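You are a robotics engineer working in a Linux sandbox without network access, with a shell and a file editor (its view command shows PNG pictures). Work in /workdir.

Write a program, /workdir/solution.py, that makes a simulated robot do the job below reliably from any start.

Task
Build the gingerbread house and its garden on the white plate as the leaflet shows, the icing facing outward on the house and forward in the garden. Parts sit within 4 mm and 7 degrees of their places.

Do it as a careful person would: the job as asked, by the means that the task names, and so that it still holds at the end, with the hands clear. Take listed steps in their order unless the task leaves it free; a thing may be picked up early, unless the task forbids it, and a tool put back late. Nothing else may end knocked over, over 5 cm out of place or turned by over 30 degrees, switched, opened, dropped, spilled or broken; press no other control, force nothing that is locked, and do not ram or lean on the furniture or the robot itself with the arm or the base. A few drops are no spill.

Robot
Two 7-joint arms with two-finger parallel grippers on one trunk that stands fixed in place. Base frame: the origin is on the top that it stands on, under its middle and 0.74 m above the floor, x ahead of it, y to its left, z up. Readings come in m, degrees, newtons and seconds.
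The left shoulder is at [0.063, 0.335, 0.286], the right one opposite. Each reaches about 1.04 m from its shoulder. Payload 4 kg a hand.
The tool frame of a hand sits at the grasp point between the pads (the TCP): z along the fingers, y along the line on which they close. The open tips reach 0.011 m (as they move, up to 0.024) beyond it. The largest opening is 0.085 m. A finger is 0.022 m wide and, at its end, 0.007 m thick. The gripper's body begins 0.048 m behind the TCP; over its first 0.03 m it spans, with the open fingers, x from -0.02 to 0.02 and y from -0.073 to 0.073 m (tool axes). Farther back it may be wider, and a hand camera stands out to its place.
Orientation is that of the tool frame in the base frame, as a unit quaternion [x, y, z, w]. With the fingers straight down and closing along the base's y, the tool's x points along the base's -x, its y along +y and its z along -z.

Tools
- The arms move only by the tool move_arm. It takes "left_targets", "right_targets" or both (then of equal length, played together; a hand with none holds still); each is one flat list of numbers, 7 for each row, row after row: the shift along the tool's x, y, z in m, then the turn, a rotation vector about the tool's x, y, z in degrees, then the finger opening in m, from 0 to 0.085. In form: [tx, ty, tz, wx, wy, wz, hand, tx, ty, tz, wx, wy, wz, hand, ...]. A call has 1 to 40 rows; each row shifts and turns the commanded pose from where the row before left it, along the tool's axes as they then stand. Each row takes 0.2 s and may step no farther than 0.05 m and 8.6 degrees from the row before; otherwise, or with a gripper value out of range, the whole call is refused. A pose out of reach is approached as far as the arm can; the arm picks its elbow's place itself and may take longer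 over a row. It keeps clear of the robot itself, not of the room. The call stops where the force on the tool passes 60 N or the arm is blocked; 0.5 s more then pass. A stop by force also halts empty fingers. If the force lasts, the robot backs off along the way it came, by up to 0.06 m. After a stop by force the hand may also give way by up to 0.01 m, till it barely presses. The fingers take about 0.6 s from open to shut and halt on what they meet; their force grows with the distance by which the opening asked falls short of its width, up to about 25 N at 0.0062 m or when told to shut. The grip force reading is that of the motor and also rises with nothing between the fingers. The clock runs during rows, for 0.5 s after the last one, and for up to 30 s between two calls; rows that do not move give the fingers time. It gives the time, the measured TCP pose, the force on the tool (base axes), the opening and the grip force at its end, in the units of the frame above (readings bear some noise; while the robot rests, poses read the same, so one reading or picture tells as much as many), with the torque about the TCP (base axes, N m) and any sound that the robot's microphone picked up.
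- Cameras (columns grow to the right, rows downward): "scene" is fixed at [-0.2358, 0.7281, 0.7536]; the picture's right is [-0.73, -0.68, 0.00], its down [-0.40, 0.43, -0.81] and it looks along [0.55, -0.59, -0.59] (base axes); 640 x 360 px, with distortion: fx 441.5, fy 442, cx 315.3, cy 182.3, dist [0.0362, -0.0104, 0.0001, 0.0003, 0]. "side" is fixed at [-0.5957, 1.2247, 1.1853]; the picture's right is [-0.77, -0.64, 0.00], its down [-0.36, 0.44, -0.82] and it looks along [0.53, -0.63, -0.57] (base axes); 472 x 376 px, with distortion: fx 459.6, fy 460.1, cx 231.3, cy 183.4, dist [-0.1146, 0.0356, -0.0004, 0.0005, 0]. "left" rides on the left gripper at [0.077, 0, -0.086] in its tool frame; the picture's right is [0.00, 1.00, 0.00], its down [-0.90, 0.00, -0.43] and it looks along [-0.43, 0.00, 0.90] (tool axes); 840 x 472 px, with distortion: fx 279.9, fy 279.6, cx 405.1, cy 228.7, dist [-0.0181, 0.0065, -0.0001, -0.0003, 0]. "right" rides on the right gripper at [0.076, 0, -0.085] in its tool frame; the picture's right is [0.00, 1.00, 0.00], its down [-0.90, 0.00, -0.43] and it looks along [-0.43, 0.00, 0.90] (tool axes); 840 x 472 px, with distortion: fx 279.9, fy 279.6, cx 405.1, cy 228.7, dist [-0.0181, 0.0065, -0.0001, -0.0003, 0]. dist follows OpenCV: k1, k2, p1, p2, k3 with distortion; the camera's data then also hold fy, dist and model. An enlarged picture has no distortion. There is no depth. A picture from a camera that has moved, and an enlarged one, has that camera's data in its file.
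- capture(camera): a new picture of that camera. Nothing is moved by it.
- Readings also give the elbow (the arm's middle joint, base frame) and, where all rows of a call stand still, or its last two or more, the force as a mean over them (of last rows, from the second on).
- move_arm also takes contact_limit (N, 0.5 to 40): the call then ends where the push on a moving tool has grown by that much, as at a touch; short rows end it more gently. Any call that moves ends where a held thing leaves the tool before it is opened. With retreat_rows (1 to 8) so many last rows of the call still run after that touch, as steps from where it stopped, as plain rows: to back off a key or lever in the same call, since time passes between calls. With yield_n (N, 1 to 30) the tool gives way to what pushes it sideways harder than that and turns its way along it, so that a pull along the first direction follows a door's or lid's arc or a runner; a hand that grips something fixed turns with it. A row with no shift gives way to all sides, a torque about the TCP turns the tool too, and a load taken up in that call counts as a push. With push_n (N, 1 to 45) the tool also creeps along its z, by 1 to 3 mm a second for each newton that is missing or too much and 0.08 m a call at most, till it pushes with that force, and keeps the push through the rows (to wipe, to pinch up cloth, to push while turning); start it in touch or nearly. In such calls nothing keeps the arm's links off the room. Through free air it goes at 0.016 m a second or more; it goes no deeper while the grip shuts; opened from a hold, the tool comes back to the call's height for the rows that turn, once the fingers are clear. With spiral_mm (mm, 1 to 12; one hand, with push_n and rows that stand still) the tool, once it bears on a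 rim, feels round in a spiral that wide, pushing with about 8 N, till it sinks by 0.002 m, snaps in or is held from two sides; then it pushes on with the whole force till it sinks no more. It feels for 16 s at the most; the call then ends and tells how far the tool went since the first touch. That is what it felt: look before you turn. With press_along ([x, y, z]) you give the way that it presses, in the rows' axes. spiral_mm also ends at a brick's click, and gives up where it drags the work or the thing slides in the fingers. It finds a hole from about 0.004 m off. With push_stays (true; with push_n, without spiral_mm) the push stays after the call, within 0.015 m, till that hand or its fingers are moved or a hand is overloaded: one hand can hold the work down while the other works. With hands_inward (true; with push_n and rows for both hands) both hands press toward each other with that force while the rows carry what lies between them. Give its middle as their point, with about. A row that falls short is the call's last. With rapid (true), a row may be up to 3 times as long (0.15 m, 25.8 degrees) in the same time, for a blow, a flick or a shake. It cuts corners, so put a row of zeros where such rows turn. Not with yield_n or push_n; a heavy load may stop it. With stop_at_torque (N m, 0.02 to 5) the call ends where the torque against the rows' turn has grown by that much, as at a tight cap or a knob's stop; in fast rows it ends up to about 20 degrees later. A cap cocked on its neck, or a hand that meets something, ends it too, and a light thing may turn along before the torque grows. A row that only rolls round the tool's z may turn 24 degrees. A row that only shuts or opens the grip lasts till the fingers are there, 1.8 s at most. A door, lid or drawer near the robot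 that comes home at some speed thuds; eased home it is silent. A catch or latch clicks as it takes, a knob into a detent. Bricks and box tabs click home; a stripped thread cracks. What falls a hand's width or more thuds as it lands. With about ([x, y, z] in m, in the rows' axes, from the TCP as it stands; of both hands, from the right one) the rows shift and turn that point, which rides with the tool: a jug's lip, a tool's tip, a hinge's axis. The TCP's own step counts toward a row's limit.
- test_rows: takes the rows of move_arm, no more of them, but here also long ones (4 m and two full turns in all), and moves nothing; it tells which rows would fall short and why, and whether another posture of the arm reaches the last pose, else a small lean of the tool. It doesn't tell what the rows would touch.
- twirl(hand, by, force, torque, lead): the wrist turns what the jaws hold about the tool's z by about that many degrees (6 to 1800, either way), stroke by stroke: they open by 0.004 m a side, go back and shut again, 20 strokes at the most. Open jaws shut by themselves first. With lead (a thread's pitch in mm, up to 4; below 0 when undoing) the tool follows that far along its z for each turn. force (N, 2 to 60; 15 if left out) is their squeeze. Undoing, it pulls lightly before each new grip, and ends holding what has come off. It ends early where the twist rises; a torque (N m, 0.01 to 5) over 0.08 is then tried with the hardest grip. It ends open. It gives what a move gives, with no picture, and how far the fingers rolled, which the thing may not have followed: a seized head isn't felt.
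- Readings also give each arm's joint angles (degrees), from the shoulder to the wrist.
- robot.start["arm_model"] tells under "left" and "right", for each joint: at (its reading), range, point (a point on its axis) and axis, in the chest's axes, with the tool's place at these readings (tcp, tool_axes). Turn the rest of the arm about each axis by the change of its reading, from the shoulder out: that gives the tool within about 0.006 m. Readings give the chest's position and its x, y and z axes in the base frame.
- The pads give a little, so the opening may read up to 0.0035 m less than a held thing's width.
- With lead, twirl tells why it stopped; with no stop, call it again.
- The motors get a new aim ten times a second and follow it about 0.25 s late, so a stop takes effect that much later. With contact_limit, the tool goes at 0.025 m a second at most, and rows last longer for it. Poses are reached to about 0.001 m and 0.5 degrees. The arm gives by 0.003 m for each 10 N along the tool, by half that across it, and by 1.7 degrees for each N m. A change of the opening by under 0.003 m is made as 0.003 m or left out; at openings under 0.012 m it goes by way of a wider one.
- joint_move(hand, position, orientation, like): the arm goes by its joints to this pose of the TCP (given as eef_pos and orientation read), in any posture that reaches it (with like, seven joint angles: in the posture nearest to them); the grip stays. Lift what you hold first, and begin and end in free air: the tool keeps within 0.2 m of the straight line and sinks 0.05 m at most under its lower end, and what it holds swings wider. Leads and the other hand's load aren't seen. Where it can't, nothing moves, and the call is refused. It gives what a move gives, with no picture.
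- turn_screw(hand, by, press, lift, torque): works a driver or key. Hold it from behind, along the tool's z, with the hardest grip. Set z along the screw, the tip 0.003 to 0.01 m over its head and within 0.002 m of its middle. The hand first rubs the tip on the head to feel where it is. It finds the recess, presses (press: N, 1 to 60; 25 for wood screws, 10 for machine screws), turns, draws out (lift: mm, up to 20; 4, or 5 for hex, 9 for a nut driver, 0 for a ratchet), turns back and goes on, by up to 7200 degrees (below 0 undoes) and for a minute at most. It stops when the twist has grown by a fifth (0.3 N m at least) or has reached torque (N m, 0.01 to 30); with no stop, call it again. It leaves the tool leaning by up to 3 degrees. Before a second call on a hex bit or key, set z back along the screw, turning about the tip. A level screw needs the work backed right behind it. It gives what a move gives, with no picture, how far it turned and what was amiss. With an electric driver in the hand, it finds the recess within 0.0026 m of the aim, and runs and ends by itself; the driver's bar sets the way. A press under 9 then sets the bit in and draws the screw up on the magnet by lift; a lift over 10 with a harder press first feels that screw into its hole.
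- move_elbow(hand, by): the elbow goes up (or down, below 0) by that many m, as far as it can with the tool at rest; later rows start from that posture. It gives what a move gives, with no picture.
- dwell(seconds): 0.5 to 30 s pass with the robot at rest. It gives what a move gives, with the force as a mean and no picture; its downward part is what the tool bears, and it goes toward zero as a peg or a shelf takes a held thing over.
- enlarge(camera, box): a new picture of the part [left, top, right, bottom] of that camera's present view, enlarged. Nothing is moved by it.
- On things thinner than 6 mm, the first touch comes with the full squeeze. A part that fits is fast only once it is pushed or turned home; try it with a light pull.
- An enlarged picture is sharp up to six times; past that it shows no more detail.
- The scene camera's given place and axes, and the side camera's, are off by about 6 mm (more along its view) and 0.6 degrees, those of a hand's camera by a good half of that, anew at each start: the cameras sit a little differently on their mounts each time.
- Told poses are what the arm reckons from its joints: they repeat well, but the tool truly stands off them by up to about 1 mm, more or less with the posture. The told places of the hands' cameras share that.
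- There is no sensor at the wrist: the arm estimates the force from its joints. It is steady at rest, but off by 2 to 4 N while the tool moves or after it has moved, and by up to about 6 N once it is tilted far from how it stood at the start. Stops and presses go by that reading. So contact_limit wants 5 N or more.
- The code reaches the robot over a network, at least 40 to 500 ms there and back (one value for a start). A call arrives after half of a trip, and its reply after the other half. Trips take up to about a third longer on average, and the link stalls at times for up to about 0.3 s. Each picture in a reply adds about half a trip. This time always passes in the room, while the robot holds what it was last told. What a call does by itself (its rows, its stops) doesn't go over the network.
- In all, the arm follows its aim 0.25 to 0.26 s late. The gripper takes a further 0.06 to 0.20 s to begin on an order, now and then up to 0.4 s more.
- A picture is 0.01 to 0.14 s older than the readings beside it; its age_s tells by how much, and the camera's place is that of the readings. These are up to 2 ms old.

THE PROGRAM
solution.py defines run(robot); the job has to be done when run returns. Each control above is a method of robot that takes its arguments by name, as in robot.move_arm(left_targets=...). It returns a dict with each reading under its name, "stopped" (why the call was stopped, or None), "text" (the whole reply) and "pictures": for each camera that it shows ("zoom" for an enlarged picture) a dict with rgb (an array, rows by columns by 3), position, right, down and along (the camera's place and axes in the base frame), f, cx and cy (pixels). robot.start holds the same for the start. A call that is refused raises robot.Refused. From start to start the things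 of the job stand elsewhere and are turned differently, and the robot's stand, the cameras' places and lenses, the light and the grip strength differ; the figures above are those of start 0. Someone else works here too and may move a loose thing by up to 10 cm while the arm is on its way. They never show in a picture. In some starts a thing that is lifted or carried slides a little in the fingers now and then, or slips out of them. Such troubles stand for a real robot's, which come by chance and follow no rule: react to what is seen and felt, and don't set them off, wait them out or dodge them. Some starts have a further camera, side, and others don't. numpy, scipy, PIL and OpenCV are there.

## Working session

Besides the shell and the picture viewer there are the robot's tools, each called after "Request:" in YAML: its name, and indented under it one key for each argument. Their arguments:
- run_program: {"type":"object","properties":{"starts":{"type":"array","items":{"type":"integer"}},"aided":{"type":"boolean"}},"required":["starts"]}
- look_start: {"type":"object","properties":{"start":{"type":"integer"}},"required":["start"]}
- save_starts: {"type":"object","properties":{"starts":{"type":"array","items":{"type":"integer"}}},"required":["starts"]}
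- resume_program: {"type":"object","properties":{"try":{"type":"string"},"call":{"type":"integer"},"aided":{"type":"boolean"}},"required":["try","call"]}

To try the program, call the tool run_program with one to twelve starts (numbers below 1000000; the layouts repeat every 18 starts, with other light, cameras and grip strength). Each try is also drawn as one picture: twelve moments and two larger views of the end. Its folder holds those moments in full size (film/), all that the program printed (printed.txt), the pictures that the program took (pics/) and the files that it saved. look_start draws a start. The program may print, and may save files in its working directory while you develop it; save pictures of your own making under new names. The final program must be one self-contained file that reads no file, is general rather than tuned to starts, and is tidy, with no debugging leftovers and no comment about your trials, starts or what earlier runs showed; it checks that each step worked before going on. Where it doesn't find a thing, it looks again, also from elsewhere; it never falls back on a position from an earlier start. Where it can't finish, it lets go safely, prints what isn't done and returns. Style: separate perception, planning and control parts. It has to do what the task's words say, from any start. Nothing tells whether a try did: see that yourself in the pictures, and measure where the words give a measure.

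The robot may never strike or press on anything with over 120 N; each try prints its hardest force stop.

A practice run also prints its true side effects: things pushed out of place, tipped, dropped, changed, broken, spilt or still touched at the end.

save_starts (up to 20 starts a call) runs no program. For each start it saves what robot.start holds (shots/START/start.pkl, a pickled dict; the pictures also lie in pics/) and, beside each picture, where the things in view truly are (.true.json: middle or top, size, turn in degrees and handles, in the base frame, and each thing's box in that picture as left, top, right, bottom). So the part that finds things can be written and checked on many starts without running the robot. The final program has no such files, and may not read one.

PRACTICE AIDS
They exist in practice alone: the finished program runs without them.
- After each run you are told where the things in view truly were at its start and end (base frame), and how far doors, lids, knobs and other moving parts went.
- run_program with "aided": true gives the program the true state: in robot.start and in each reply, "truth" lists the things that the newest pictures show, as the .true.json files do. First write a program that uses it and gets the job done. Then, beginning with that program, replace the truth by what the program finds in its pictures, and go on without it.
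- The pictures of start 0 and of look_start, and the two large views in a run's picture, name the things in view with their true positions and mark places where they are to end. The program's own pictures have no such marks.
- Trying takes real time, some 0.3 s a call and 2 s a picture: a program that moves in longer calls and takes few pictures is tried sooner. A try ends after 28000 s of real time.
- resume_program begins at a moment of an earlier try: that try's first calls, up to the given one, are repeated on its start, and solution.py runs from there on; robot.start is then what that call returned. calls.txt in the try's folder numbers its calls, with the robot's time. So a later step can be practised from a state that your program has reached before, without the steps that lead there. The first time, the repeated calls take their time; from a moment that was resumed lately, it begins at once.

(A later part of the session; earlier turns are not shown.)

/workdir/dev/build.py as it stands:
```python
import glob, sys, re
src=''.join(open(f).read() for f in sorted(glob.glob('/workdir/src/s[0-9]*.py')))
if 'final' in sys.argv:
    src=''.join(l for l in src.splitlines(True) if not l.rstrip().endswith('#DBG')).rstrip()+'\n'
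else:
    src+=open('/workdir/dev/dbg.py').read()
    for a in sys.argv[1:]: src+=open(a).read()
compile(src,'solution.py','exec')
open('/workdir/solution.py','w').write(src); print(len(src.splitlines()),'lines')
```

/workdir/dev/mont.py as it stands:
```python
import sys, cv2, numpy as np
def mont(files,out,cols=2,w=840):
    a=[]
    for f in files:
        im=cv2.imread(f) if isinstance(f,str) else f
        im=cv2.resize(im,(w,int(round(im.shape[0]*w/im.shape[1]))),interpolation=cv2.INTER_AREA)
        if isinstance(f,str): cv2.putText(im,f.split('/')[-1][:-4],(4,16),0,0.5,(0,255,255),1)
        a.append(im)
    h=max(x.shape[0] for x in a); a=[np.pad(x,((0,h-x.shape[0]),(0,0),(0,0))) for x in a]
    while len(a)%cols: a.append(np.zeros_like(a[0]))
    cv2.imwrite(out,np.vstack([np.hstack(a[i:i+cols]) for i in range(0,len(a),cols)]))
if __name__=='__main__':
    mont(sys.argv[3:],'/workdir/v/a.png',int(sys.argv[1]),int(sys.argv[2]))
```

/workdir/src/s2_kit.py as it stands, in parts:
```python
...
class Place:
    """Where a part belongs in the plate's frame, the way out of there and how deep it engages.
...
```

```bash
cd /workdir
python3 dev/build.py && cd dev && timeout 500 python3 dry.py 5
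```

```text
2109 lines
5 wiL1.2 (33,48) siR1.8 (26,38) siL3.8 (26,38) doL0.3 (26,38) roR4.1 (33,28) roR4.3 (26,38) caR3.4 (26,28) trR0.2 (33,48) trR1.1 (33,58) yeL0.8 (26,38) staging 100.0 [9.34 9.41 9.58 9.62] reL14.1 reR9.4 (26,38) feL2.7 (33,48) feR2.9 (33,48) giR1.3 (33,28) END [] | sim 1035 calls 493 pics 195 cpu 72
```

Request:
run_program:
  starts: [78,79,80,81,82,83,55,56,57,58,62,63]

```text
start 78: the program ran to its end; ended at 1170 s after 767 calls; force stops 0; side effects: none; picture: runs/025_start78/film.png
truly, at the start (base frame, m): building plate middle [0.299, -0.039, 0.008], turned -2.0 degrees; door gable middle [0.368, 0.334, 0.063], turned -90.0 degrees; window gable middle [0.443, 0.334, 0.063], turned -90.0 degrees; side wall biscuit middle [0.299, 0.334, 0.037], turned -90.0 degrees; side wall biscuit middle [0.234, 0.334, 0.037], turned -90.0 degrees; biscuit tree middle [0.391, -0.259, 0.043], turned -89.0 degrees; biscuit tree middle [0.392, -0.344, 0.043], turned -89.0 degrees; gingerbread man middle [0.393, -0.429, 0.04], turned -89.0 degrees; biscuit fence middle [0.213, -0.266, 0.026], turned -89.0 degrees; biscuit fence middle [0.298, -0.265, 0.026], turned -89.0 degrees; roof biscuit middle [0.411, 0.199, 0.016], turned -90.0 degrees; roof biscuit middle [0.267, 0.199, 0.016], turned -90.0 degrees; candy stick middle [0.259, -0.44, 0.021], turned -89.0 degrees; red lollipop middle [0.265, -0.4, 0.014], turned 99.0 degrees; yellow lollipop middle [0.224, -0.366, 0.042], turned -89.0 degrees; yellow t-shirt middle [0.589, -0.02, 0.04], its own corners (two of the hem, then the upper outer ends) [[0.508, -0.015, 0.007], [0.584, 0.003, 0.006], [0.605, -0.118, 0.006], [0.528, 0.053, 0.008]], the middle of its top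 edge [0.681, -0.073, 0.007], 17% lying open
truly, at the end (base frame, m): building plate middle [0.299, -0.039, 0.008], turned -2.0 degrees; door gable middle [0.298, -0.059, 0.063], turned -2.0 degrees; window gable middle [0.302, 0.036, 0.063], turned 178.0 degrees; side wall biscuit middle [0.347, -0.012, 0.037], turned 88.0 degrees; side wall biscuit middle [0.254, -0.009, 0.037], turned -92.0 degrees; biscuit tree middle [0.205, 0.013, 0.043], turned -2.0 degrees; biscuit tree middle [0.397, 0.006, 0.043], turned -2.0 degrees; gingerbread man middle [0.296, -0.119, 0.04], turned -2.0 degrees; biscuit fence middle [0.223, -0.115, 0.026], turned -2.0 degrees; biscuit fence middle [0.369, -0.12, 0.026], turned -2.0 degrees; roof biscuit middle [0.262, -0.01, 0.099], turned -2.0 degrees; roof biscuit middle [0.338, -0.012, 0.099], turned -2.0 degrees; candy stick middle [0.3, -0.011, 0.126], turned -2.0 degrees; red lollipop middle [0.2, -0.055, 0.042], turned 29.0 degrees; yellow lollipop middle [0.394, -0.064, 0.042], turned -142.0 degrees; leaflet middle [0.59, 0.36, 0.133], turned -90.0 degrees
The house and its garden are built.

start 79: the program ran to its end; ended at 1255 s after 795 calls; force stops 0; side effects: none; picture: runs/025_start79/film.png
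truly, at the start (base frame, m): building plate middle [0.264, -0.049, 0.008], turned -91.0 degrees; door gable middle [0.318, 0.334, 0.063], turned -90.0 degrees; window gable middle [0.393, 0.334, 0.063], turned -90.0 degrees; side wall biscuit middle [0.249, 0.334, 0.037], turned -90.0 degrees; side wall biscuit middle [0.184, 0.334, 0.037], turned -90.0 degrees; biscuit tree middle [0.38, -0.26, 0.043], turned -92.0 degrees; biscuit tree middle [0.377, -0.345, 0.043], turned -92.0 degrees; gingerbread man middle [0.375, -0.43, 0.04], turned -92.0 degrees; biscuit fence middle [0.201, -0.26, 0.026], turned -92.0 degrees; biscuit fence middle [0.286, -0.262, 0.026], turned -92.0 degrees; roof biscuit middle [0.361, 0.199, 0.016], turned -90.0 degrees; roof biscuit middle [0.217, 0.199, 0.016], turned -90.0 degrees; candy stick middle [0.241, -0.436, 0.021], turned -92.0 degrees; red lollipop middle [0.34, -0.295, 0.014], turned 62.0 degrees; yellow lollipop middle [0.208, -0.36, 0.042], turned -92.0 degrees; yellow t-shirt middle [0.539, -0.02, 0.04], its own corners (two of the hem, then the upper outer ends) [[0.458, -0.015, 0.007], [0.534, 0.003, 0.006], [0.555, -0.118, 0.006], [0.478, 0.053, 0.008]], the middle of its top edge [0.631, -0.073, 0.007], 17% lying open
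truly, at the end (base frame, m): building plate middle [0.264, -0.049, 0.008], turned -91.0 degrees; door gable middle [0.244, -0.048, 0.063], turned -91.0 degrees; window gable middle [0.34, -0.05, 0.063], turned 89.0 degrees; side wall biscuit middle [0.291, -0.096, 0.037], turned -1.0 degrees; side wall biscuit middle [0.293, -0.003, 0.037], turned 179.0 degrees; biscuit tree middle [0.311, -0.145, 0.043], turned -91.0 degrees; biscuit tree middle [0.315, 0.046, 0.043], turned -91.0 degrees; gingerbread man middle [0.185, -0.047, 0.04], turned -91.0 degrees; biscuit fence middle [0.188, 0.026, 0.026], turned -91.0 degrees; biscuit fence middle [0.184, -0.121, 0.026], turned -92.0 degrees; roof biscuit middle [0.293, -0.011, 0.099], turned -91.0 degrees; roof biscuit middle [0.29, -0.087, 0.099], turned 89.0 degrees; candy stick middle [0.292, -0.049, 0.126], turned -91.0 degrees; red lollipop middle [0.248, 0.048, 0.042], turned 160.0 degrees; yellow lollipop middle [0.243, -0.149, 0.042], turned 151.0 degrees; leaflet middle [0.54, 0.36, 0.133], turned -90.0 degrees
The house and its garden are built.

start 80: the program ran to its end; ended at 1161 s after 719 calls; force stops 0; side effects: none; picture: runs/025_start80/film.png
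truly, at the start (base frame, m): building plate middle [0.228, -0.002, 0.008], turned 103.0 degrees; door gable middle [0.368, 0.384, 0.063], turned -90.0 degrees; window gable middle [0.443, 0.384, 0.063], turned -90.0 degrees; side wall biscuit middle [0.299, 0.384, 0.037], turned -90.0 degrees; side wall biscuit middle [0.234, 0.384, 0.037], turned -90.0 degrees; biscuit tree middle [0.385, -0.233, 0.043], turned -88.0 degrees; biscuit tree middle [0.388, -0.318, 0.043], turned -88.0 degrees; gingerbread man middle [0.391, -0.403, 0.04], turned -88.0 degrees; biscuit fence middle [0.206, -0.245, 0.026], turned -88.0 degrees; biscuit fence middle [0.291, -0.242, 0.026], turned -88.0 degrees; roof biscuit middle [0.411, 0.249, 0.016], turned -90.0 degrees; roof biscuit middle [0.267, 0.249, 0.016], turned -90.0 degrees; candy stick middle [0.258, -0.418, 0.021], turned -88.0 degrees; red lollipop middle [0.318, -0.336, 0.014], turned 180.0 degrees; yellow lollipop middle [0.22, -0.345, 0.042], turned -88.0 degrees; yellow t-shirt middle [0.589, 0.03, 0.04], its own corners (two of the hem, then the upper outer ends) [[0.508, 0.035, 0.007], [0.584, 0.053, 0.006], [0.605, -0.068, 0.006], [0.528, 0.103, 0.008]], the middle of its top edge [0.681, -0.023, 0.007], 17% lying open
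truly, at the end (base frame, m): building plate middle [0.228, -0.002, 0.008], turned 103.0 degrees; door gable middle [0.248, 0.003, 0.063], turned 103.0 degrees; window gable middle [0.155, -0.02, 0.063], turned -77.0 degrees; side wall biscuit middle [0.19, 0.037, 0.037], turned -167.0 degrees; side wall biscuit middle [0.211, -0.054, 0.037], turned 13.0 degrees; biscuit tree middle [0.203, -0.106, 0.043], turned 103.0 degrees; biscuit tree middle [0.159, 0.081, 0.043], turned 103.0 degrees; gingerbread man middle [0.305, 0.016, 0.04], turned 104.0 degrees; biscuit fence middle [0.288, 0.086, 0.026], turned 103.0 degrees; biscuit fence middle [0.321, -0.055, 0.026], turned 103.0 degrees; roof biscuit middle [0.21, -0.046, 0.099], turned 104.0 degrees; roof biscuit middle [0.193, 0.029, 0.099], turned -76.0 degrees; candy stick middle [0.202, -0.008, 0.126], turned -76.0 degrees; red lollipop middle [0.273, -0.094, 0.042], turned -133.0 degrees; yellow lollipop middle [0.225, 0.098, 0.042], turned -97.0 degrees; leaflet middle [0.59, 0.41, 0.133], turned -90.0 degrees
The house and its garden are built.

start 81: the program ran to its end; ended at 1465 s after 800 calls; force stops 0; side effects: none; picture: runs/025_start81/film.png
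truly, at the start (base frame, m): building plate middle [0.275, 0.008, 0.008], turned -82.0 degrees; door gable middle [0.368, 0.384, 0.063], turned -90.0 degrees; window gable middle [0.443, 0.384, 0.063], turned -90.0 degrees; side wall biscuit middle [0.299, 0.384, 0.037], turned -90.0 degrees; side wall biscuit middle [0.234, 0.384, 0.037], turned -90.0 degrees; biscuit tree middle [0.403, -0.212, 0.043], turned -91.0 degrees; biscuit tree middle [0.401, -0.297, 0.043], turned -91.0 degrees; gingerbread man middle [0.4, -0.382, 0.04], turned -91.0 degrees; biscuit fence middle [0.224, -0.214, 0.026], turned -91.0 degrees; biscuit fence middle [0.309, -0.215, 0.026], turned -91.0 degrees; roof biscuit middle [0.411, 0.249, 0.016], turned -90.0 degrees; roof biscuit middle [0.267, 0.249, 0.016], turned -90.0 degrees; candy stick middle [0.266, -0.39, 0.021], turned -91.0 degrees; red lollipop middle [0.369, -0.26, 0.014], turned -77.0 degrees; yellow lollipop middle [0.232, -0.314, 0.042], turned -91.0 degrees; yellow t-shirt middle [0.589, 0.03, 0.04], its own corners (two of the hem, then the upper outer ends) [[0.508, 0.035, 0.007], [0.584, 0.053, 0.006], [0.605, -0.068, 0.006], [0.528, 0.103, 0.008]], the middle of its top edge [0.681, -0.023, 0.007], 17% lying open
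truly, at the end (base frame, m): building plate middle [0.275, 0.008, 0.008], turned -82.0 degrees; door gable middle [0.255, 0.004, 0.063], turned -82.0 degrees; window gable middle [0.35, 0.018, 0.063], turned 98.0 degrees; side wall biscuit middle [0.309, -0.034, 0.037], turned 8.0 degrees; side wall biscuit middle [0.296, 0.058, 0.037], turned -172.0 degrees; biscuit tree middle [0.336, -0.08, 0.043], turned -82.0 degrees; biscuit tree middle [0.309, 0.109, 0.043], turned -82.0 degrees; gingerbread man middle [0.196, -0.004, 0.04], turned -82.0 degrees; biscuit fence middle [0.208, -0.076, 0.026], turned -82.0 degrees; biscuit fence middle [0.187, 0.069, 0.026], turned -82.0 degrees; roof biscuit middle [0.298, 0.049, 0.099], turned -82.0 degrees; roof biscuit middle [0.308, -0.026, 0.099], turned 98.0 degrees; candy stick middle [0.302, 0.011, 0.126], turned 98.0 degrees; red lollipop middle [0.24, 0.103, 0.042], turned 145.0 degrees; yellow lollipop middle [0.269, -0.092, 0.042], turned -79.0 degrees; leaflet middle [0.59, 0.41, 0.133], turned -90.0 degrees
The house and its garden are built.

start 82: the program ran to its end; ended at 1842 s after 1021 calls; force stops 0; side effects: none; picture: runs/025_start82/film.png
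truly, at the start (base frame, m): building plate middle [0.23, -0.028, 0.008], turned 91.0 degrees; door gable middle [0.318, 0.334, 0.063], turned -90.0 degrees; window gable middle [0.393, 0.334, 0.063], turned -90.0 degrees; side wall biscuit middle [0.249, 0.334, 0.037], turned -90.0 degrees; side wall biscuit middle [0.184, 0.334, 0.037], turned -90.0 degrees; biscuit tree middle [0.383, -0.281, 0.043], turned -94.0 degrees; biscuit tree middle [0.377, -0.366, 0.043], turned -94.0 degrees; gingerbread man middle [0.372, -0.45, 0.04], turned -94.0 degrees; biscuit fence middle [0.204, -0.274, 0.026], turned -94.0 degrees; biscuit fence middle [0.289, -0.28, 0.026], turned -94.0 degrees; roof biscuit middle [0.361, 0.199, 0.016], turned -90.0 degrees; roof biscuit middle [0.217, 0.199, 0.016], turned -90.0 degrees; candy stick middle [0.238, -0.452, 0.021], turned -94.0 degrees; red lollipop middle [0.253, -0.3, 0.014], turned -148.0 degrees; yellow lollipop middle [0.208, -0.375, 0.042], turned -94.0 degrees; yellow t-shirt middle [0.539, -0.02, 0.04], its own corners (two of the hem, then the upper outer ends) [[0.458, -0.015, 0.007], [0.534, 0.003, 0.006], [0.555, -0.118, 0.006], [0.478, 0.053, 0.008]], the middle of its top edge [0.631, -0.073, 0.007], 17% lying open
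truly, at the end (base frame, m): building plate middle [0.23, -0.028, 0.008], turned 91.0 degrees; door gable middle [0.25, -0.028, 0.063], turned 91.0 degrees; window gable middle [0.154, -0.03, 0.063], turned -89.0 degrees; side wall biscuit middle [0.2, 0.018, 0.037], turned -179.0 degrees; side wall biscuit middle [0.202, -0.076, 0.037], turned 1.0 degrees; biscuit tree middle [0.183, -0.125, 0.043], turned 91.0 degrees; biscuit tree middle [0.179, 0.067, 0.043], turned 91.0 degrees; gingerbread man middle [0.309, -0.027, 0.04], turned 91.0 degrees; biscuit fence middle [0.309, -0.1, 0.026], turned 91.0 degrees; biscuit fence middle [0.306, 0.047, 0.026], turned 91.0 degrees; roof biscuit middle [0.203, -0.067, 0.099], turned 91.0 degrees; roof biscuit middle [0.2, 0.009, 0.099], turned -89.0 degrees; candy stick middle [0.202, -0.029, 0.126], turned 91.0 degrees; red lollipop middle [0.252, -0.126, 0.042], turned -25.0 degrees; yellow lollipop middle [0.248, 0.07, 0.042], turned -84.0 degrees; leaflet middle [0.547, 0.356, 0.133], turned -90.0 degrees
Setback: the candy stick is not where it was
Setback: the fingers met something beside the red lollipop
Setback: no fence was found
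The house and its garden are built.

start 83: the program ran to its end; ended at 1437 s after 797 calls; force stops 0; side effects: none; picture: runs/025_start83/film.png
truly, at the start (base frame, m): building plate middle [0.211, -0.05, 0.008], turned 102.0 degrees; door gable middle [0.318, 0.334, 0.063], turned -90.0 degrees; window gable middle [0.393, 0.334, 0.063], turned -90.0 degrees; side wall biscuit middle [0.249, 0.334, 0.037], turned -90.0 degrees; side wall biscuit middle [0.184, 0.334, 0.037], turned -90.0 degrees; biscuit tree middle [0.381, -0.274, 0.043], turned -90.0 degrees; biscuit tree middle [0.38, -0.359, 0.043], turned -90.0 degrees; gingerbread man middle [0.38, -0.444, 0.04], turned -90.0 degrees; biscuit fence middle [0.202, -0.278, 0.026], turned -90.0 degrees; biscuit fence middle [0.287, -0.278, 0.026], turned -90.0 degrees; roof biscuit middle [0.361, 0.199, 0.016], turned -90.0 degrees; roof biscuit middle [0.217, 0.199, 0.016], turned -90.0 degrees; candy stick middle [0.246, -0.453, 0.021], turned -90.0 degrees; red lollipop middle [0.341, -0.355, 0.014], turned 138.0 degrees; yellow lollipop middle [0.211, -0.378, 0.042], turned -90.0 degrees; yellow t-shirt middle [0.539, -0.02, 0.04], its own corners (two of the hem, then the upper outer ends) [[0.458, -0.015, 0.007], [0.534, 0.003, 0.006], [0.555, -0.118, 0.006], [0.478, 0.053, 0.008]], the middle of its top edge [0.631, -0.073, 0.007], 17% lying open
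truly, at the end (base frame, m): building plate middle [0.211, -0.05, 0.008], turned 102.0 degrees; door gable middle [0.23, -0.046, 0.063], turned 102.0 degrees; window gable middle [0.137, -0.066, 0.063], turned -78.0 degrees; side wall biscuit middle [0.174, -0.01, 0.037], turned -168.0 degrees; side wall biscuit middle [0.194, -0.102, 0.037], turned 12.0 degrees; biscuit tree middle [0.184, -0.153, 0.043], turned 102.0 degrees; biscuit tree middle [0.143, 0.034, 0.043], turned 102.0 degrees; gingerbread man middle [0.289, -0.033, 0.04], turned 103.0 degrees; biscuit fence middle [0.272, 0.038, 0.026], turned 102.0 degrees; biscuit fence middle [0.303, -0.105, 0.026], turned 102.0 degrees; roof biscuit middle [0.192, -0.093, 0.099], turned 102.0 degrees; roof biscuit middle [0.175, -0.018, 0.099], turned -78.0 degrees; candy stick middle [0.184, -0.055, 0.126], turned -78.0 degrees; red lollipop middle [0.253, -0.143, 0.042], turned -59.0 degrees; yellow lollipop middle [0.21, 0.05, 0.042], turned -105.0 degrees; leaflet middle [0.54, 0.36, 0.133], turned -90.0 degrees
Setback: the candy stick met something on its way down
The house and its garden are built.

start 55: the program ran to its end; ended at 1171 s after 617 calls; force stops 0; side effects: none; picture: runs/025_start55/film.png
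truly, at the start (base frame, m): building plate middle [0.283, -0.033, 0.008], turned -180.0 degrees; door gable middle [0.368, 0.334, 0.063], turned -90.0 degrees; window gable middle [0.443, 0.334, 0.063], turned -90.0 degrees; side wall biscuit middle [0.299, 0.334, 0.037], turned -90.0 degrees; side wall biscuit middle [0.234, 0.334, 0.037], turned -90.0 degrees; biscuit tree middle [0.423, -0.257, 0.043], turned -85.0 degrees; biscuit tree middle [0.43, -0.342, 0.043], turned -85.0 degrees; gingerbread man middle [0.437, -0.427, 0.04], turned -85.0 degrees; biscuit fence middle [0.245, -0.277, 0.026], turned -85.0 degrees; biscuit fence middle [0.33, -0.27, 0.026], turned -85.0 degrees; roof biscuit middle [0.411, 0.199, 0.016], turned -90.0 degrees; roof biscuit middle [0.267, 0.199, 0.016], turned -90.0 degrees; candy stick middle [0.305, -0.448, 0.021], turned -85.0 degrees; red lollipop middle [0.314, -0.408, 0.014], turned 141.0 degrees; yellow lollipop middle [0.263, -0.376, 0.042], turned -85.0 degrees; yellow t-shirt middle [0.589, -0.02, 0.04], its own corners (two of the hem, then the upper outer ends) [[0.508, -0.015, 0.007], [0.584, 0.003, 0.006], [0.605, -0.118, 0.006], [0.528, 0.053, 0.008]], the middle of its top edge [0.681, -0.073, 0.007], 17% lying open
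truly, at the end (base frame, m): building plate middle [0.283, -0.033, 0.008], turned -180.0 degrees; door gable middle [0.283, -0.013, 0.063], turned -180.0 degrees; window gable middle [0.283, -0.109, 0.063], turned 0.0 degrees; side wall biscuit middle [0.329, -0.061, 0.037], turned 90.0 degrees; side wall biscuit middle [0.236, -0.061, 0.037], turned -89.0 degrees; biscuit tree middle [0.379, -0.081, 0.043], turned 180.0 degrees; biscuit tree middle [0.187, -0.082, 0.043], turned -180.0 degrees; gingerbread man middle [0.437, -0.426, 0.04], turned -85.0 degrees; biscuit fence middle [0.245, -0.277, 0.026], turned -85.0 degrees; biscuit fence middle [0.33, -0.27, 0.026], turned -85.0 degrees; roof biscuit middle [0.321, -0.061, 0.099], turned 180.0 degrees; roof biscuit middle [0.245, -0.061, 0.099], turned 0.0 degrees; candy stick middle [0.283, -0.061, 0.126], turned 0.0 degrees; red lollipop middle [0.323, -0.418, 0.014], turned -113.0 degrees; yellow lollipop middle [0.314, -0.347, 0.014], turned -55.0 degrees; leaflet middle [0.59, 0.36, 0.133], turned -90.0 degrees
Setback: the left arm has no free way
Setback: the left arm has no free way
Setback: the left arm has no free way
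Setback: the left arm has no free way
Setback: the left arm has no free way
Not done: yellow lollipop, red lollipop, fence, fence, gingerbread man

start 56: the program ran to its end; ended at 1359 s after 744 calls; force stops 0; side effects: none; picture: runs/025_start56/film.png
truly, at the start (base frame, m): building plate middle [0.262, -0.007, 0.008], turned -86.0 degrees; door gable middle [0.368, 0.384, 0.063], turned -90.0 degrees; window gable middle [0.443, 0.384, 0.063], turned -90.0 degrees; side wall biscuit middle [0.299, 0.384, 0.037], turned -90.0 degrees; side wall biscuit middle [0.234, 0.384, 0.037], turned -90.0 degrees; biscuit tree middle [0.407, -0.244, 0.043], turned -98.0 degrees; biscuit tree middle [0.395, -0.329, 0.043], turned -98.0 degrees; gingerbread man middle [0.382, -0.413, 0.04], turned -98.0 degrees; biscuit fence middle [0.23, -0.223, 0.026], turned -98.0 degrees; biscuit fence middle [0.314, -0.236, 0.026], turned -98.0 degrees; roof biscuit middle [0.411, 0.249, 0.016], turned -90.0 degrees; roof biscuit middle [0.267, 0.249, 0.016], turned -90.0 degrees; candy stick middle [0.249, -0.403, 0.021], turned -98.0 degrees; red lollipop middle [0.258, -0.36, 0.014], turned 82.0 degrees; yellow lollipop middle [0.225, -0.324, 0.042], turned -98.0 degrees; yellow t-shirt middle [0.589, 0.03, 0.04], its own corners (two of the hem, then the upper outer ends) [[0.508, 0.035, 0.007], [0.584, 0.053, 0.006], [0.605, -0.068, 0.006], [0.528, 0.103, 0.008]], the middle of its top edge [0.681, -0.023, 0.007], 17% lying open
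truly, at the end (base frame, m): building plate middle [0.262, -0.007, 0.008], turned -86.0 degrees; door gable middle [0.242, -0.008, 0.063], turned -86.0 degrees; window gable middle [0.338, -0.002, 0.063], turned 93.0 degrees; side wall biscuit middle [0.293, -0.052, 0.037], turned 4.0 degrees; side wall biscuit middle [0.287, 0.042, 0.037], turned -176.0 degrees; biscuit tree middle [0.317, -0.099, 0.043], turned -87.0 degrees; biscuit tree middle [0.305, 0.092, 0.043], turned -86.0 degrees; gingerbread man middle [0.183, -0.011, 0.04], turned -86.0 degrees; biscuit fence middle [0.189, -0.085, 0.026], turned -86.0 degrees; biscuit fence middle [0.18, 0.062, 0.026], turned -86.0 degrees; roof biscuit middle [0.292, -0.043, 0.099], turned 93.0 degrees; roof biscuit middle [0.287, 0.033, 0.099], turned -87.0 degrees; candy stick middle [0.29, -0.005, 0.126], turned -87.0 degrees; red lollipop middle [0.235, 0.09, 0.042], turned -36.0 degrees; yellow lollipop middle [0.247, -0.106, 0.042], turned -105.0 degrees; leaflet middle [0.594, 0.413, 0.133], turned -91.0 degrees
The house and its garden are built.

start 57: the program ran to its end; ended at 1776 s after 873 calls; force stops 0; side effects: none; picture: runs/025_start57/film.png
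truly, at the start (base frame, m): building plate middle [0.268, 0.02, 0.008], turned 7.0 degrees; door gable middle [0.368, 0.384, 0.063], turned -90.0 degrees; window gable middle [0.443, 0.384, 0.063], turned -90.0 degrees; side wall biscuit middle [0.299, 0.384, 0.037], turned -90.0 degrees; side wall biscuit middle [0.234, 0.384, 0.037], turned -90.0 degrees; biscuit tree middle [0.405, -0.252, 0.043], turned -98.0 degrees; biscuit tree middle [0.393, -0.336, 0.043], turned -98.0 degrees; gingerbread man middle [0.382, -0.421, 0.04], turned -98.0 degrees; biscuit fence middle [0.227, -0.233, 0.026], turned -98.0 degrees; biscuit fence middle [0.312, -0.244, 0.026], turned -98.0 degrees; roof biscuit middle [0.411, 0.249, 0.016], turned -90.0 degrees; roof biscuit middle [0.267, 0.249, 0.016], turned -90.0 degrees; candy stick middle [0.248, -0.412, 0.021], turned -98.0 degrees; red lollipop middle [0.276, -0.369, 0.014], turned -17.0 degrees; yellow lollipop middle [0.224, -0.333, 0.042], turned -98.0 degrees; yellow t-shirt middle [0.589, 0.03, 0.04], its own corners (two of the hem, then the upper outer ends) [[0.508, 0.035, 0.007], [0.584, 0.053, 0.006], [0.605, -0.068, 0.006], [0.528, 0.103, 0.008]], the middle of its top edge [0.681, -0.023, 0.007], 17% lying open
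truly, at the end (base frame, m): building plate middle [0.268, 0.02, 0.008], turned 6.0 degrees; door gable middle [0.271, 0.001, 0.063], turned 7.0 degrees; window gable middle [0.26, 0.096, 0.063], turned -173.0 degrees; side wall biscuit middle [0.311, 0.054, 0.037], turned 96.0 degrees; side wall biscuit middle [0.219, 0.043, 0.037], turned -84.0 degrees; biscuit tree middle [0.168, 0.058, 0.043], turned 7.0 degrees; biscuit tree middle [0.358, 0.08, 0.043], turned 7.0 degrees; gingerbread man middle [0.277, -0.059, 0.04], turned 6.0 degrees; biscuit fence middle [0.35, -0.049, 0.026], turned 6.0 degrees; biscuit fence middle [0.205, -0.066, 0.026], turned 6.0 degrees; roof biscuit middle [0.303, 0.052, 0.099], turned -173.0 degrees; roof biscuit middle [0.227, 0.044, 0.099], turned -173.0 degrees; candy stick middle [0.265, 0.049, 0.126], turned 7.0 degrees; red lollipop middle [0.173, -0.011, 0.042], turned -162.0 degrees; yellow lollipop middle [0.368, 0.012, 0.042], turned -114.0 degrees; leaflet middle [0.601, 0.413, 0.133], turned -91.0 degrees
Setback: the fingers met something beside the red lollipop
The house and its garden are built.

start 58: the program ran to its end; ended at 1312 s after 805 calls; force stops 0; side effects: none; picture: runs/025_start58/film.png
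truly, at the start (base frame, m): building plate middle [0.309, -0.017, 0.008], turned -87.0 degrees; door gable middle [0.368, 0.384, 0.063], turned -90.0 degrees; window gable middle [0.443, 0.384, 0.063], turned -90.0 degrees; side wall biscuit middle [0.299, 0.384, 0.037], turned -90.0 degrees; side wall biscuit middle [0.234, 0.384, 0.037], turned -90.0 degrees; biscuit tree middle [0.394, -0.231, 0.043], turned -91.0 degrees; biscuit tree middle [0.393, -0.316, 0.043], turned -91.0 degrees; gingerbread man middle [0.393, -0.401, 0.04], turned -91.0 degrees; biscuit fence middle [0.215, -0.234, 0.026], turned -91.0 degrees; biscuit fence middle [0.3, -0.235, 0.026], turned -91.0 degrees; roof biscuit middle [0.411, 0.249, 0.016], turned -90.0 degrees; roof biscuit middle [0.267, 0.249, 0.016], turned -90.0 degrees; candy stick middle [0.259, -0.409, 0.021], turned -91.0 degrees; red lollipop middle [0.331, -0.34, 0.014], turned -19.0 degrees; yellow lollipop middle [0.224, -0.334, 0.042], turned -91.0 degrees; yellow t-shirt middle [0.589, 0.03, 0.04], its own corners (two of the hem, then the upper outer ends) [[0.508, 0.035, 0.007], [0.584, 0.053, 0.006], [0.605, -0.068, 0.006], [0.528, 0.103, 0.008]], the middle of its top edge [0.681, -0.023, 0.007], 17% lying open
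truly, at the end (base frame, m): building plate middle [0.309, -0.017, 0.008], turned -87.0 degrees; door gable middle [0.289, -0.018, 0.063], turned -87.0 degrees; window gable middle [0.385, -0.014, 0.063], turned 93.0 degrees; side wall biscuit middle [0.34, -0.063, 0.037], turned 2.0 degrees; side wall biscuit middle [0.335, 0.031, 0.037], turned -177.0 degrees; biscuit tree middle [0.363, -0.111, 0.043], turned -87.0 degrees; biscuit tree middle [0.353, 0.08, 0.043], turned -87.0 degrees; gingerbread man middle [0.23, -0.021, 0.04], turned -87.0 degrees; biscuit fence middle [0.228, 0.051, 0.026], turned -87.0 degrees; biscuit fence middle [0.235, -0.095, 0.026], turned -88.0 degrees; roof biscuit middle [0.335, 0.022, 0.099], turned -87.0 degrees; roof biscuit middle [0.339, -0.054, 0.099], turned 93.0 degrees; candy stick middle [0.337, -0.016, 0.126], turned -87.0 degrees; red lollipop middle [0.284, 0.079, 0.042], turned -16.0 degrees; yellow lollipop middle [0.293, -0.116, 0.042], turned -178.0 degrees; leaflet middle [0.59, 0.41, 0.133], turned -90.0 degrees
The house and its garden are built.

start 62: the program ran to its end; ended at 1191 s after 756 calls; force stops 0; side effects: none; picture: runs/025_start62/film.png
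truly, at the start (base frame, m): building plate middle [0.228, -0.002, 0.008], turned 103.0 degrees; door gable middle [0.368, 0.384, 0.063], turned -90.0 degrees; window gable middle [0.443, 0.384, 0.063], turned -90.0 degrees; side wall biscuit middle [0.299, 0.384, 0.037], turned -90.0 degrees; side wall biscuit middle [0.234, 0.384, 0.037], turned -90.0 degrees; biscuit tree middle [0.385, -0.233, 0.043], turned -88.0 degrees; biscuit tree middle [0.388, -0.318, 0.043], turned -88.0 degrees; gingerbread man middle [0.391, -0.403, 0.04], turned -88.0 degrees; biscuit fence middle [0.206, -0.245, 0.026], turned -88.0 degrees; biscuit fence middle [0.291, -0.242, 0.026], turned -88.0 degrees; roof biscuit middle [0.411, 0.249, 0.016], turned -90.0 degrees; roof biscuit middle [0.267, 0.249, 0.016], turned -90.0 degrees; candy stick middle [0.258, -0.418, 0.021], turned -88.0 degrees; red lollipop middle [0.318, -0.336, 0.014], turned 180.0 degrees; yellow lollipop middle [0.22, -0.345, 0.042], turned -88.0 degrees; yellow t-shirt middle [0.589, 0.03, 0.04], its own corners (two of the hem, then the upper outer ends) [[0.508, 0.035, 0.007], [0.584, 0.053, 0.006], [0.605, -0.068, 0.006], [0.528, 0.103, 0.008]], the middle of its top edge [0.681, -0.023, 0.007], 17% lying open
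truly, at the end (base frame, m): building plate middle [0.228, -0.002, 0.008], turned 103.0 degrees; door gable middle [0.248, 0.002, 0.063], turned 103.0 degrees; window gable middle [0.155, -0.019, 0.063], turned -77.0 degrees; side wall biscuit middle [0.19, 0.037, 0.037], turned -167.0 degrees; side wall biscuit middle [0.212, -0.054, 0.037], turned 13.0 degrees; biscuit tree middle [0.203, -0.106, 0.043], turned 103.0 degrees; biscuit tree middle [0.159, 0.081, 0.043], turned 103.0 degrees; gingerbread man middle [0.305, 0.016, 0.04], turned 103.0 degrees; biscuit fence middle [0.287, 0.086, 0.026], turned 103.0 degrees; biscuit fence middle [0.321, -0.055, 0.026], turned 103.0 degrees; roof biscuit middle [0.21, -0.046, 0.099], turned 103.0 degrees; roof biscuit middle [0.193, 0.029, 0.099], turned -77.0 degrees; candy stick middle [0.2, -0.009, 0.126], turned 103.0 degrees; red lollipop middle [0.27, -0.093, 0.042], turned -51.0 degrees; yellow lollipop middle [0.226, 0.098, 0.042], turned -98.0 degrees; leaflet middle [0.59, 0.41, 0.133], turned -90.0 degrees
The house and its garden are built.

start 63: the program ran to its end; ended at 1714 s after 894 calls; force stops 0; side effects: none; picture: runs/025_start63/film.png
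truly, at the start (base frame, m): building plate middle [0.275, 0.008, 0.008], turned -82.0 degrees; door gable middle [0.368, 0.384, 0.063], turned -90.0 degrees; window gable middle [0.443, 0.384, 0.063], turned -90.0 degrees; side wall biscuit middle [0.299, 0.384, 0.037], turned -90.0 degrees; side wall biscuit middle [0.234, 0.384, 0.037], turned -90.0 degrees; biscuit tree middle [0.403, -0.212, 0.043], turned -91.0 degrees; biscuit tree middle [0.401, -0.297, 0.043], turned -91.0 degrees; gingerbread man middle [0.4, -0.382, 0.04], turned -91.0 degrees; biscuit fence middle [0.224, -0.214, 0.026], turned -91.0 degrees; biscuit fence middle [0.309, -0.215, 0.026], turned -91.0 degrees; roof biscuit middle [0.411, 0.249, 0.016], turned -90.0 degrees; roof biscuit middle [0.267, 0.249, 0.016], turned -90.0 degrees; candy stick middle [0.266, -0.39, 0.021], turned -91.0 degrees; red lollipop middle [0.369, -0.26, 0.014], turned -77.0 degrees; yellow lollipop middle [0.232, -0.314, 0.042], turned -91.0 degrees; yellow t-shirt middle [0.589, 0.03, 0.04], its own corners (two of the hem, then the upper outer ends) [[0.508, 0.035, 0.007], [0.584, 0.053, 0.006], [0.605, -0.068, 0.006], [0.528, 0.103, 0.008]], the middle of its top edge [0.681, -0.023, 0.007], 17% lying open
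truly, at the end (base frame, m): building plate middle [0.275, 0.008, 0.008], turned -82.0 degrees; door gable middle [0.255, 0.005, 0.063], turned -82.0 degrees; window gable middle [0.35, 0.018, 0.063], turned 98.0 degrees; side wall biscuit middle [0.309, -0.035, 0.037], turned 8.0 degrees; side wall biscuit middle [0.296, 0.058, 0.037], turned -172.0 degrees; biscuit tree middle [0.336, -0.081, 0.043], turned -82.0 degrees; biscuit tree middle [0.309, 0.11, 0.043], turned -82.0 degrees; gingerbread man middle [0.196, -0.003, 0.04], turned -81.0 degrees; biscuit fence middle [0.208, -0.076, 0.026], turned -82.0 degrees; biscuit fence middle [0.187, 0.069, 0.026], turned -82.0 degrees; roof biscuit middle [0.297, 0.049, 0.099], turned -82.0 degrees; roof biscuit middle [0.308, -0.026, 0.099], turned 98.0 degrees; candy stick middle [0.302, 0.011, 0.126], turned -82.0 degrees; red lollipop middle [0.244, 0.101, 0.042], turned 147.0 degrees; yellow lollipop middle [0.271, -0.092, 0.042], turned -109.0 degrees; leaflet middle [0.59, 0.41, 0.133], turned -90.0 degrees
The house and its garden are built.
```

```bash
cd /workdir && cp -r src src_025
awk '/== yellow/{p=1} p{print}' runs/025_start55/log.txt | grep -v '> k\|grip \|plate q' | cut -c1-230 | head -50; for s in 82 83 57; do echo "### $s"; grep -v '> k\|grip \|plate q' runs/025_start$s/log.txt | grep -B6 TROUBLE | cut -c1-210; done
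```

```text
[ 808 c455] == yellow lollipop by left cost 1.3
[ 825 c462]   pick look q 0.96 n 48 [ 0.16  0.4   0.01 -0.    0.   -0.  ]
[ 827 c464]   pick look q 0.92 n 51 [-0.25  0.01  0.02 -0.   -0.   -0.  ]
[ 831 c466]   at grasp [-0.27 -0.05 -0.24  0.01  0.05  0.02]
[ 848 c475]   lifted gap 23.8 force 2.2
[ 866 c481]   watcher True [ 0.08 -0.28  0.15]
[ 866 c483]    part q 0.68 [(58, 97), (82, 109)] [-15.75   9.42   2.46  11.08  10.36  -1.88] from seat [-16.06   9.81 153.6   11.31  10.29  -1.73]
[ 880 c488]   watcher True [0.18 0.1  0.16]
[ 880 c490]    part q 0.69 [(48, 48), (15, 43)] [ 21.06  15.08   7.48  13.72 -21.38   6.89] from seat [ 20.35  15.3  158.23  13.6  -21.36   6.8 ]
[ 887 c493] REFUSED joint_move it found no way there; nothing moved {'position': array([ 0.17, -0.01,  0.23]), 'like': array([ 104.31,   20.49,    0.  ,  113.67,   41.41,   68.11, -109.12])}
[ 902 c499] REFUSED joint_move it found no way there; nothing moved {'position': array([ 0.17, -0.01,  0.23]), 'like': array([ 104.31,   20.49,    0.  ,  113.67,   41.41,   68.11, -109.12])}
[ 914 c504] REFUSED joint_move it found no way there; nothing moved {'position': array([ 0.17, -0.01,  0.23]), 'like': array([ 104.31,   20.49,    0.  ,  113.67,   41.41,   68.11, -109.12])}
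[ 916 c506] REFUSED joint_move it found no way there; nothing moved {'position': array([ 0.17, -0.01,  0.23]), 'like': array([ 104.31,   20.49,    0.  ,  113.67,   41.41,   68.11, -109.12])}
[ 916 c506] TROUBLE the left arm has no free way
[ 931 c513] plate [282.66 -33.26  16.  ] -179.72 0.9844155844155844
[ 944 c518] REFUSED joint_move it found no way there; nothing moved {'position': array([ 0.17, -0.01,  0.23]), 'like': array([ 104.28,   20.63,    0.  ,  113.47,   41.4 ,   68.2 , -109.07])}
[ 956 c523] REFUSED joint_move it found no way there; nothing moved {'position': array([ 0.17, -0.01,  0.23]), 'like': array([ 104.28,   20.63,    0.  ,  113.47,   41.4 ,   68.2 , -109.07])}
[ 969 c528] REFUSED joint_move it found no way there; nothing moved {'position': array([ 0.17, -0.01,  0.23]), 'like': array([ 104.28,   20.63,    0.  ,  113.47,   41.4 ,   68.2 , -109.07])}
[ 971 c530] REFUSED joint_move it found no way there; nothing moved {'position': array([ 0.17, -0.01,  0.23]), 'like': array([ 104.28,   20.63,    0.  ,  113.47,   41.4 ,   68.2 , -109.07])}
[ 971 c530] TROUBLE the left arm has no free way
[ 985 c537] plate [282.57 -33.43  16.  ] -179.74 0.9896640826873385
[ 999 c542] REFUSED joint_move it found no way there; nothing moved {'position': array([ 0.17, -0.01,  0.23]), 'like': array([ 104.3 ,   20.64,    0.  ,  113.46,   41.4 ,   68.2 , -109.06])}
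[1011 c547] REFUSED joint_move it found no way there; nothing moved {'position': array([ 0.17, -0.01,  0.23]), 'like': array([ 104.3 ,   20.64,    0.  ,  113.46,   41.4 ,   68.2 , -109.06])}
[1024 c552] REFUSED joint_move it found no way there; nothing moved {'position': array([ 0.17, -0.01,  0.23]), 'like': array([ 104.3 ,   20.64,    0.  ,  113.46,   41.4 ,   68.2 , -109.06])}
[1026 c554] REFUSED joint_move it found no way there; nothing moved {'position': array([ 0.17, -0.01,  0.23]), 'like': array([ 104.3 ,   20.64,    0.  ,  113.46,   41.4 ,   68.2 , -109.06])}
[1026 c554] TROUBLE the left arm has no free way
[1040 c560] plate [282.51 -33.48  16.  ] -179.75 0.9845360824742269
[1053 c565] REFUSED joint_move it found no way there; nothing moved {'position': array([ 0.17, -0.01,  0.23]), 'like': array([ 104.3 ,   20.64,    0.  ,  113.46,   41.4 ,   68.2 , -109.06])}
[1066 c570] REFUSED joint_move it found no way there; nothing moved {'position': array([ 0.17, -0.01,  0.23]), 'like': array([ 104.3 ,   20.64,    0.  ,  113.46,   41.4 ,   68.2 , -109.06])}
[1078 c575] REFUSED joint_move it found no way there; nothing moved {'position': array([ 0.17, -0.01,  0.23]), 'like': array([ 104.3 ,   20.64,    0.  ,  113.46,   41.4 ,   68.2 , -109.06])}
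[1080 c577] REFUSED joint_move it found no way there; nothing moved {'position': array([ 0.17, -0.01,  0.23]), 'like': array([ 104.3 ,   20.64,    0.  ,  113.46,   41.4 ,   68.2 , -109.06])}
[1080 c577] TROUBLE the left arm has no free way
[1095 c584] plate [282.44 -33.55  16.  ] -179.74 0.9870801033591732
[1108 c589] REFUSED joint_move it found no way there; nothing moved {'position': array([ 0.17, -0.01,  0.23]), 'like': array([ 104.31,   20.65,    0.  ,  113.43,   41.39,   68.21, -109.06])}
[1121 c594] REFUSED joint_move it found no way there; nothing moved {'position': array([ 0.17, -0.01,  0.23]), 'like': array([ 104.31,   20.65,    0.  ,  113.43,   41.39,   68.21, -109.06])}
[1133 c599] REFUSED joint_move it found no way there; nothing moved {'position': array([ 0.17, -0.01,  0.23]), 'like': array([ 104.31,   20.65,    0.  ,  113.43,   41.39,   68.21, -109.06])}
[1136 c601] REFUSED joint_move it found no way there; nothing moved {'position': array([ 0.17, -0.01,  0.23]), 'like': array([ 104.31,   20.65,    0.  ,  113.43,   41.39,   68.21, -109.06])}
[1136 c601] TROUBLE the left arm has no free way
[1171 c617] END ['yellow lollipop', 'red lollipop', 'fence', 'fence', 'gingerbread man']
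### 82
[ 558 c327]     h 1.0 lag 0.6 push -0.3 [ 0.53 -0.63 -0.08  0.36 -0.09 -0.05] F [-1.1  0.2  0.3] g 16.3/3.3
[ 561 c331]    part q 0.99 [(85, 86), (48, 49)] [-0.54  0.25 -0.18 -0.08 -0.09 -0.83] from seat [-0.5   0.37 -0.05 -0.08 -0.07 -0.85]
[ 566 c333] STATE 6
[ 566 c333] == candy stick by right cost 5.9
[ 578 c339]   pick look q 0.88 n 162 [ 6.59 -3.64  0.01 -0.    0.    0.42]
[ 581 c341]   pick look q 0.43 n 162 [-0.05 -0.26 -0.01 -0.   -0.01  0.08]
[ 581 c341] TROUBLE the candy stick is not where it was
--
[1159 c675] staging 100.0 [8.41 8.42 8.46 8.51]
[1159 c675] staging 11.208260710322705 [8.41 8.42 8.46 8.51]
[1159 c675] == red lollipop by right cost 11.2
[1197 c680]   pick look q 0.85 n 117 [ 0.02 -2.14 -0.02 -0.43 -0.03  0.06]
[1200 c682]   pick look q 0.76 n 106 [-0.03  0.11 -0.17  0.11 -0.03 -0.02]
[1202 c684] STOPPED right stopped in row 1 (right hand): the force on the tool changed by as much as was asked; the commanded pose now lies on the row's line, as far along as the tool got [ 0.  -0.7  1.1]
[1202 c684] TROUBLE the fingers met something beside the red lollipop
--
[1547 c858]    part q 0.94 [(92, 102), (58, 58)] [ 0.23  0.44  0.05  0.27 -0.48 -0.04] from seat [ 0.24 -0.19  8.05  0.19 -0.59 -0.07]
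[1547 c858]   enter rise 0.3 far 0.7
[1549 c859]     h 4.5 lag -0.1 push -0.5 [-0.77  0.19 -0.1  -0.07 -0.12 -0.03] F [-1.   1.  -1.1] g 6.7/3.7
[1550 c860]     h 0.6 lag 0.3 push 1.0 [ 0.13  0.25  0.3  -0.24 -0.12 -0.18] F [0.  0.1 0.4] g 6.7/3.5
[1553 c864]    part q 0.97 [(107, 112), (74, 75)] [ 0.08  0.09 -0.02  0.39  0.07  0.01] from seat [0.27 0.3  0.07 0.38 0.08 0.01]
[1562 c868] STATE 12
[1562 c868] TROUBLE no fence was found
### 83
[ 558 c330]   pick look q 0.81 n 162 [ 0.01  0.16 -0.    0.   -0.    0.04]
[ 562 c332]   at grasp [-0.24 -0.44 -0.26  0.08 -0.   -0.1 ]
[ 573 c338]   lifted gap 10.8 force 3.2
[ 587 c344]   watcher True [0.   0.23 0.12]
[ 587 c346]    part q 0.63 [(94, 144), (85, 139)] [ 2.34  0.48  0.35 -0.19  0.14 -0.32] from seat [ 2.2   0.54 34.97 -0.03  0.13 -0.28]
[ 591 c348] STOPPED right stopped in row 2 (right hand): the force on the tool changed by as much as was asked; the commanded pose now lies on the row's line, as far along as the tool got [ 0.9 -1.4 -1.3]
[ 591 c348] TROUBLE the candy stick met something on its way down
### 57
[1154 c591] staging 100.0 [10.62 11.21 11.51 11.62]
[1154 c591] staging 16.472408922132352 [10.62 11.21 11.51 11.62]
[1154 c591] == red lollipop by right cost 6.4
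[1190 c595]   pick look q 0.90 n 121 [-0.1  -4.82 -0.72  1.68  0.01 -0.25]
[1193 c597]   pick look q 0.94 n 120 [-0.   -0.11 -0.02  0.    0.03  0.  ]
[1197 c599] STOPPED right stopped in row 2 (right hand): the force on the tool changed by as much as was asked; the commanded pose now lies on the row's line, as far along as the tool got [ 0.  -0.9  2.1]
[1197 c599] TROUBLE the fingers met something beside the red lollipop
```

```bash
cd /workdir && R=runs/025_start55; awk '/== yellow/{p=1} p{print}' $R/log.txt | grep '> k\|grip ' | head -18 | cut -c1-80; F=$(awk '/== yellow/{p=1} p{print}' $R/log.txt | grep -o 'k[0-9]*_p[a-z]*' | head -6 | sed "s|^|$R/|; s|$|.jpg|"); python3 dev/mont.py 2 700 $F
```

```text
[ 825 c462]    > k128_pick
[ 827 c464]    > k129_pick
[ 832 c467]    grip 24.8 -> 25.0 0.0 N
[ 834 c468]    grip 24.1 -> 23.8 0.0 N
[ 836 c469]    grip 22.9 -> 23.8 2.1 N
[ 838 c470]    grip 22.9 -> 23.8 0.2 N
[ 840 c471]    grip 22.9 -> 23.8 1.9 N
[ 842 c472]    grip 22.9 -> 23.8 1.0 N
[ 844 c473]    grip 22.9 -> 23.8 2.0 N
[ 866 c483]    > k130_put
[ 866 c483]    > k131_put
[ 880 c490]    > k132_put
[ 880 c490]    > k133_put
[ 931 c513]    > k134_view
[ 985 c537]    > k135_view
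[1040 c560]    > k136_view
[1095 c584]    > k137_view
```

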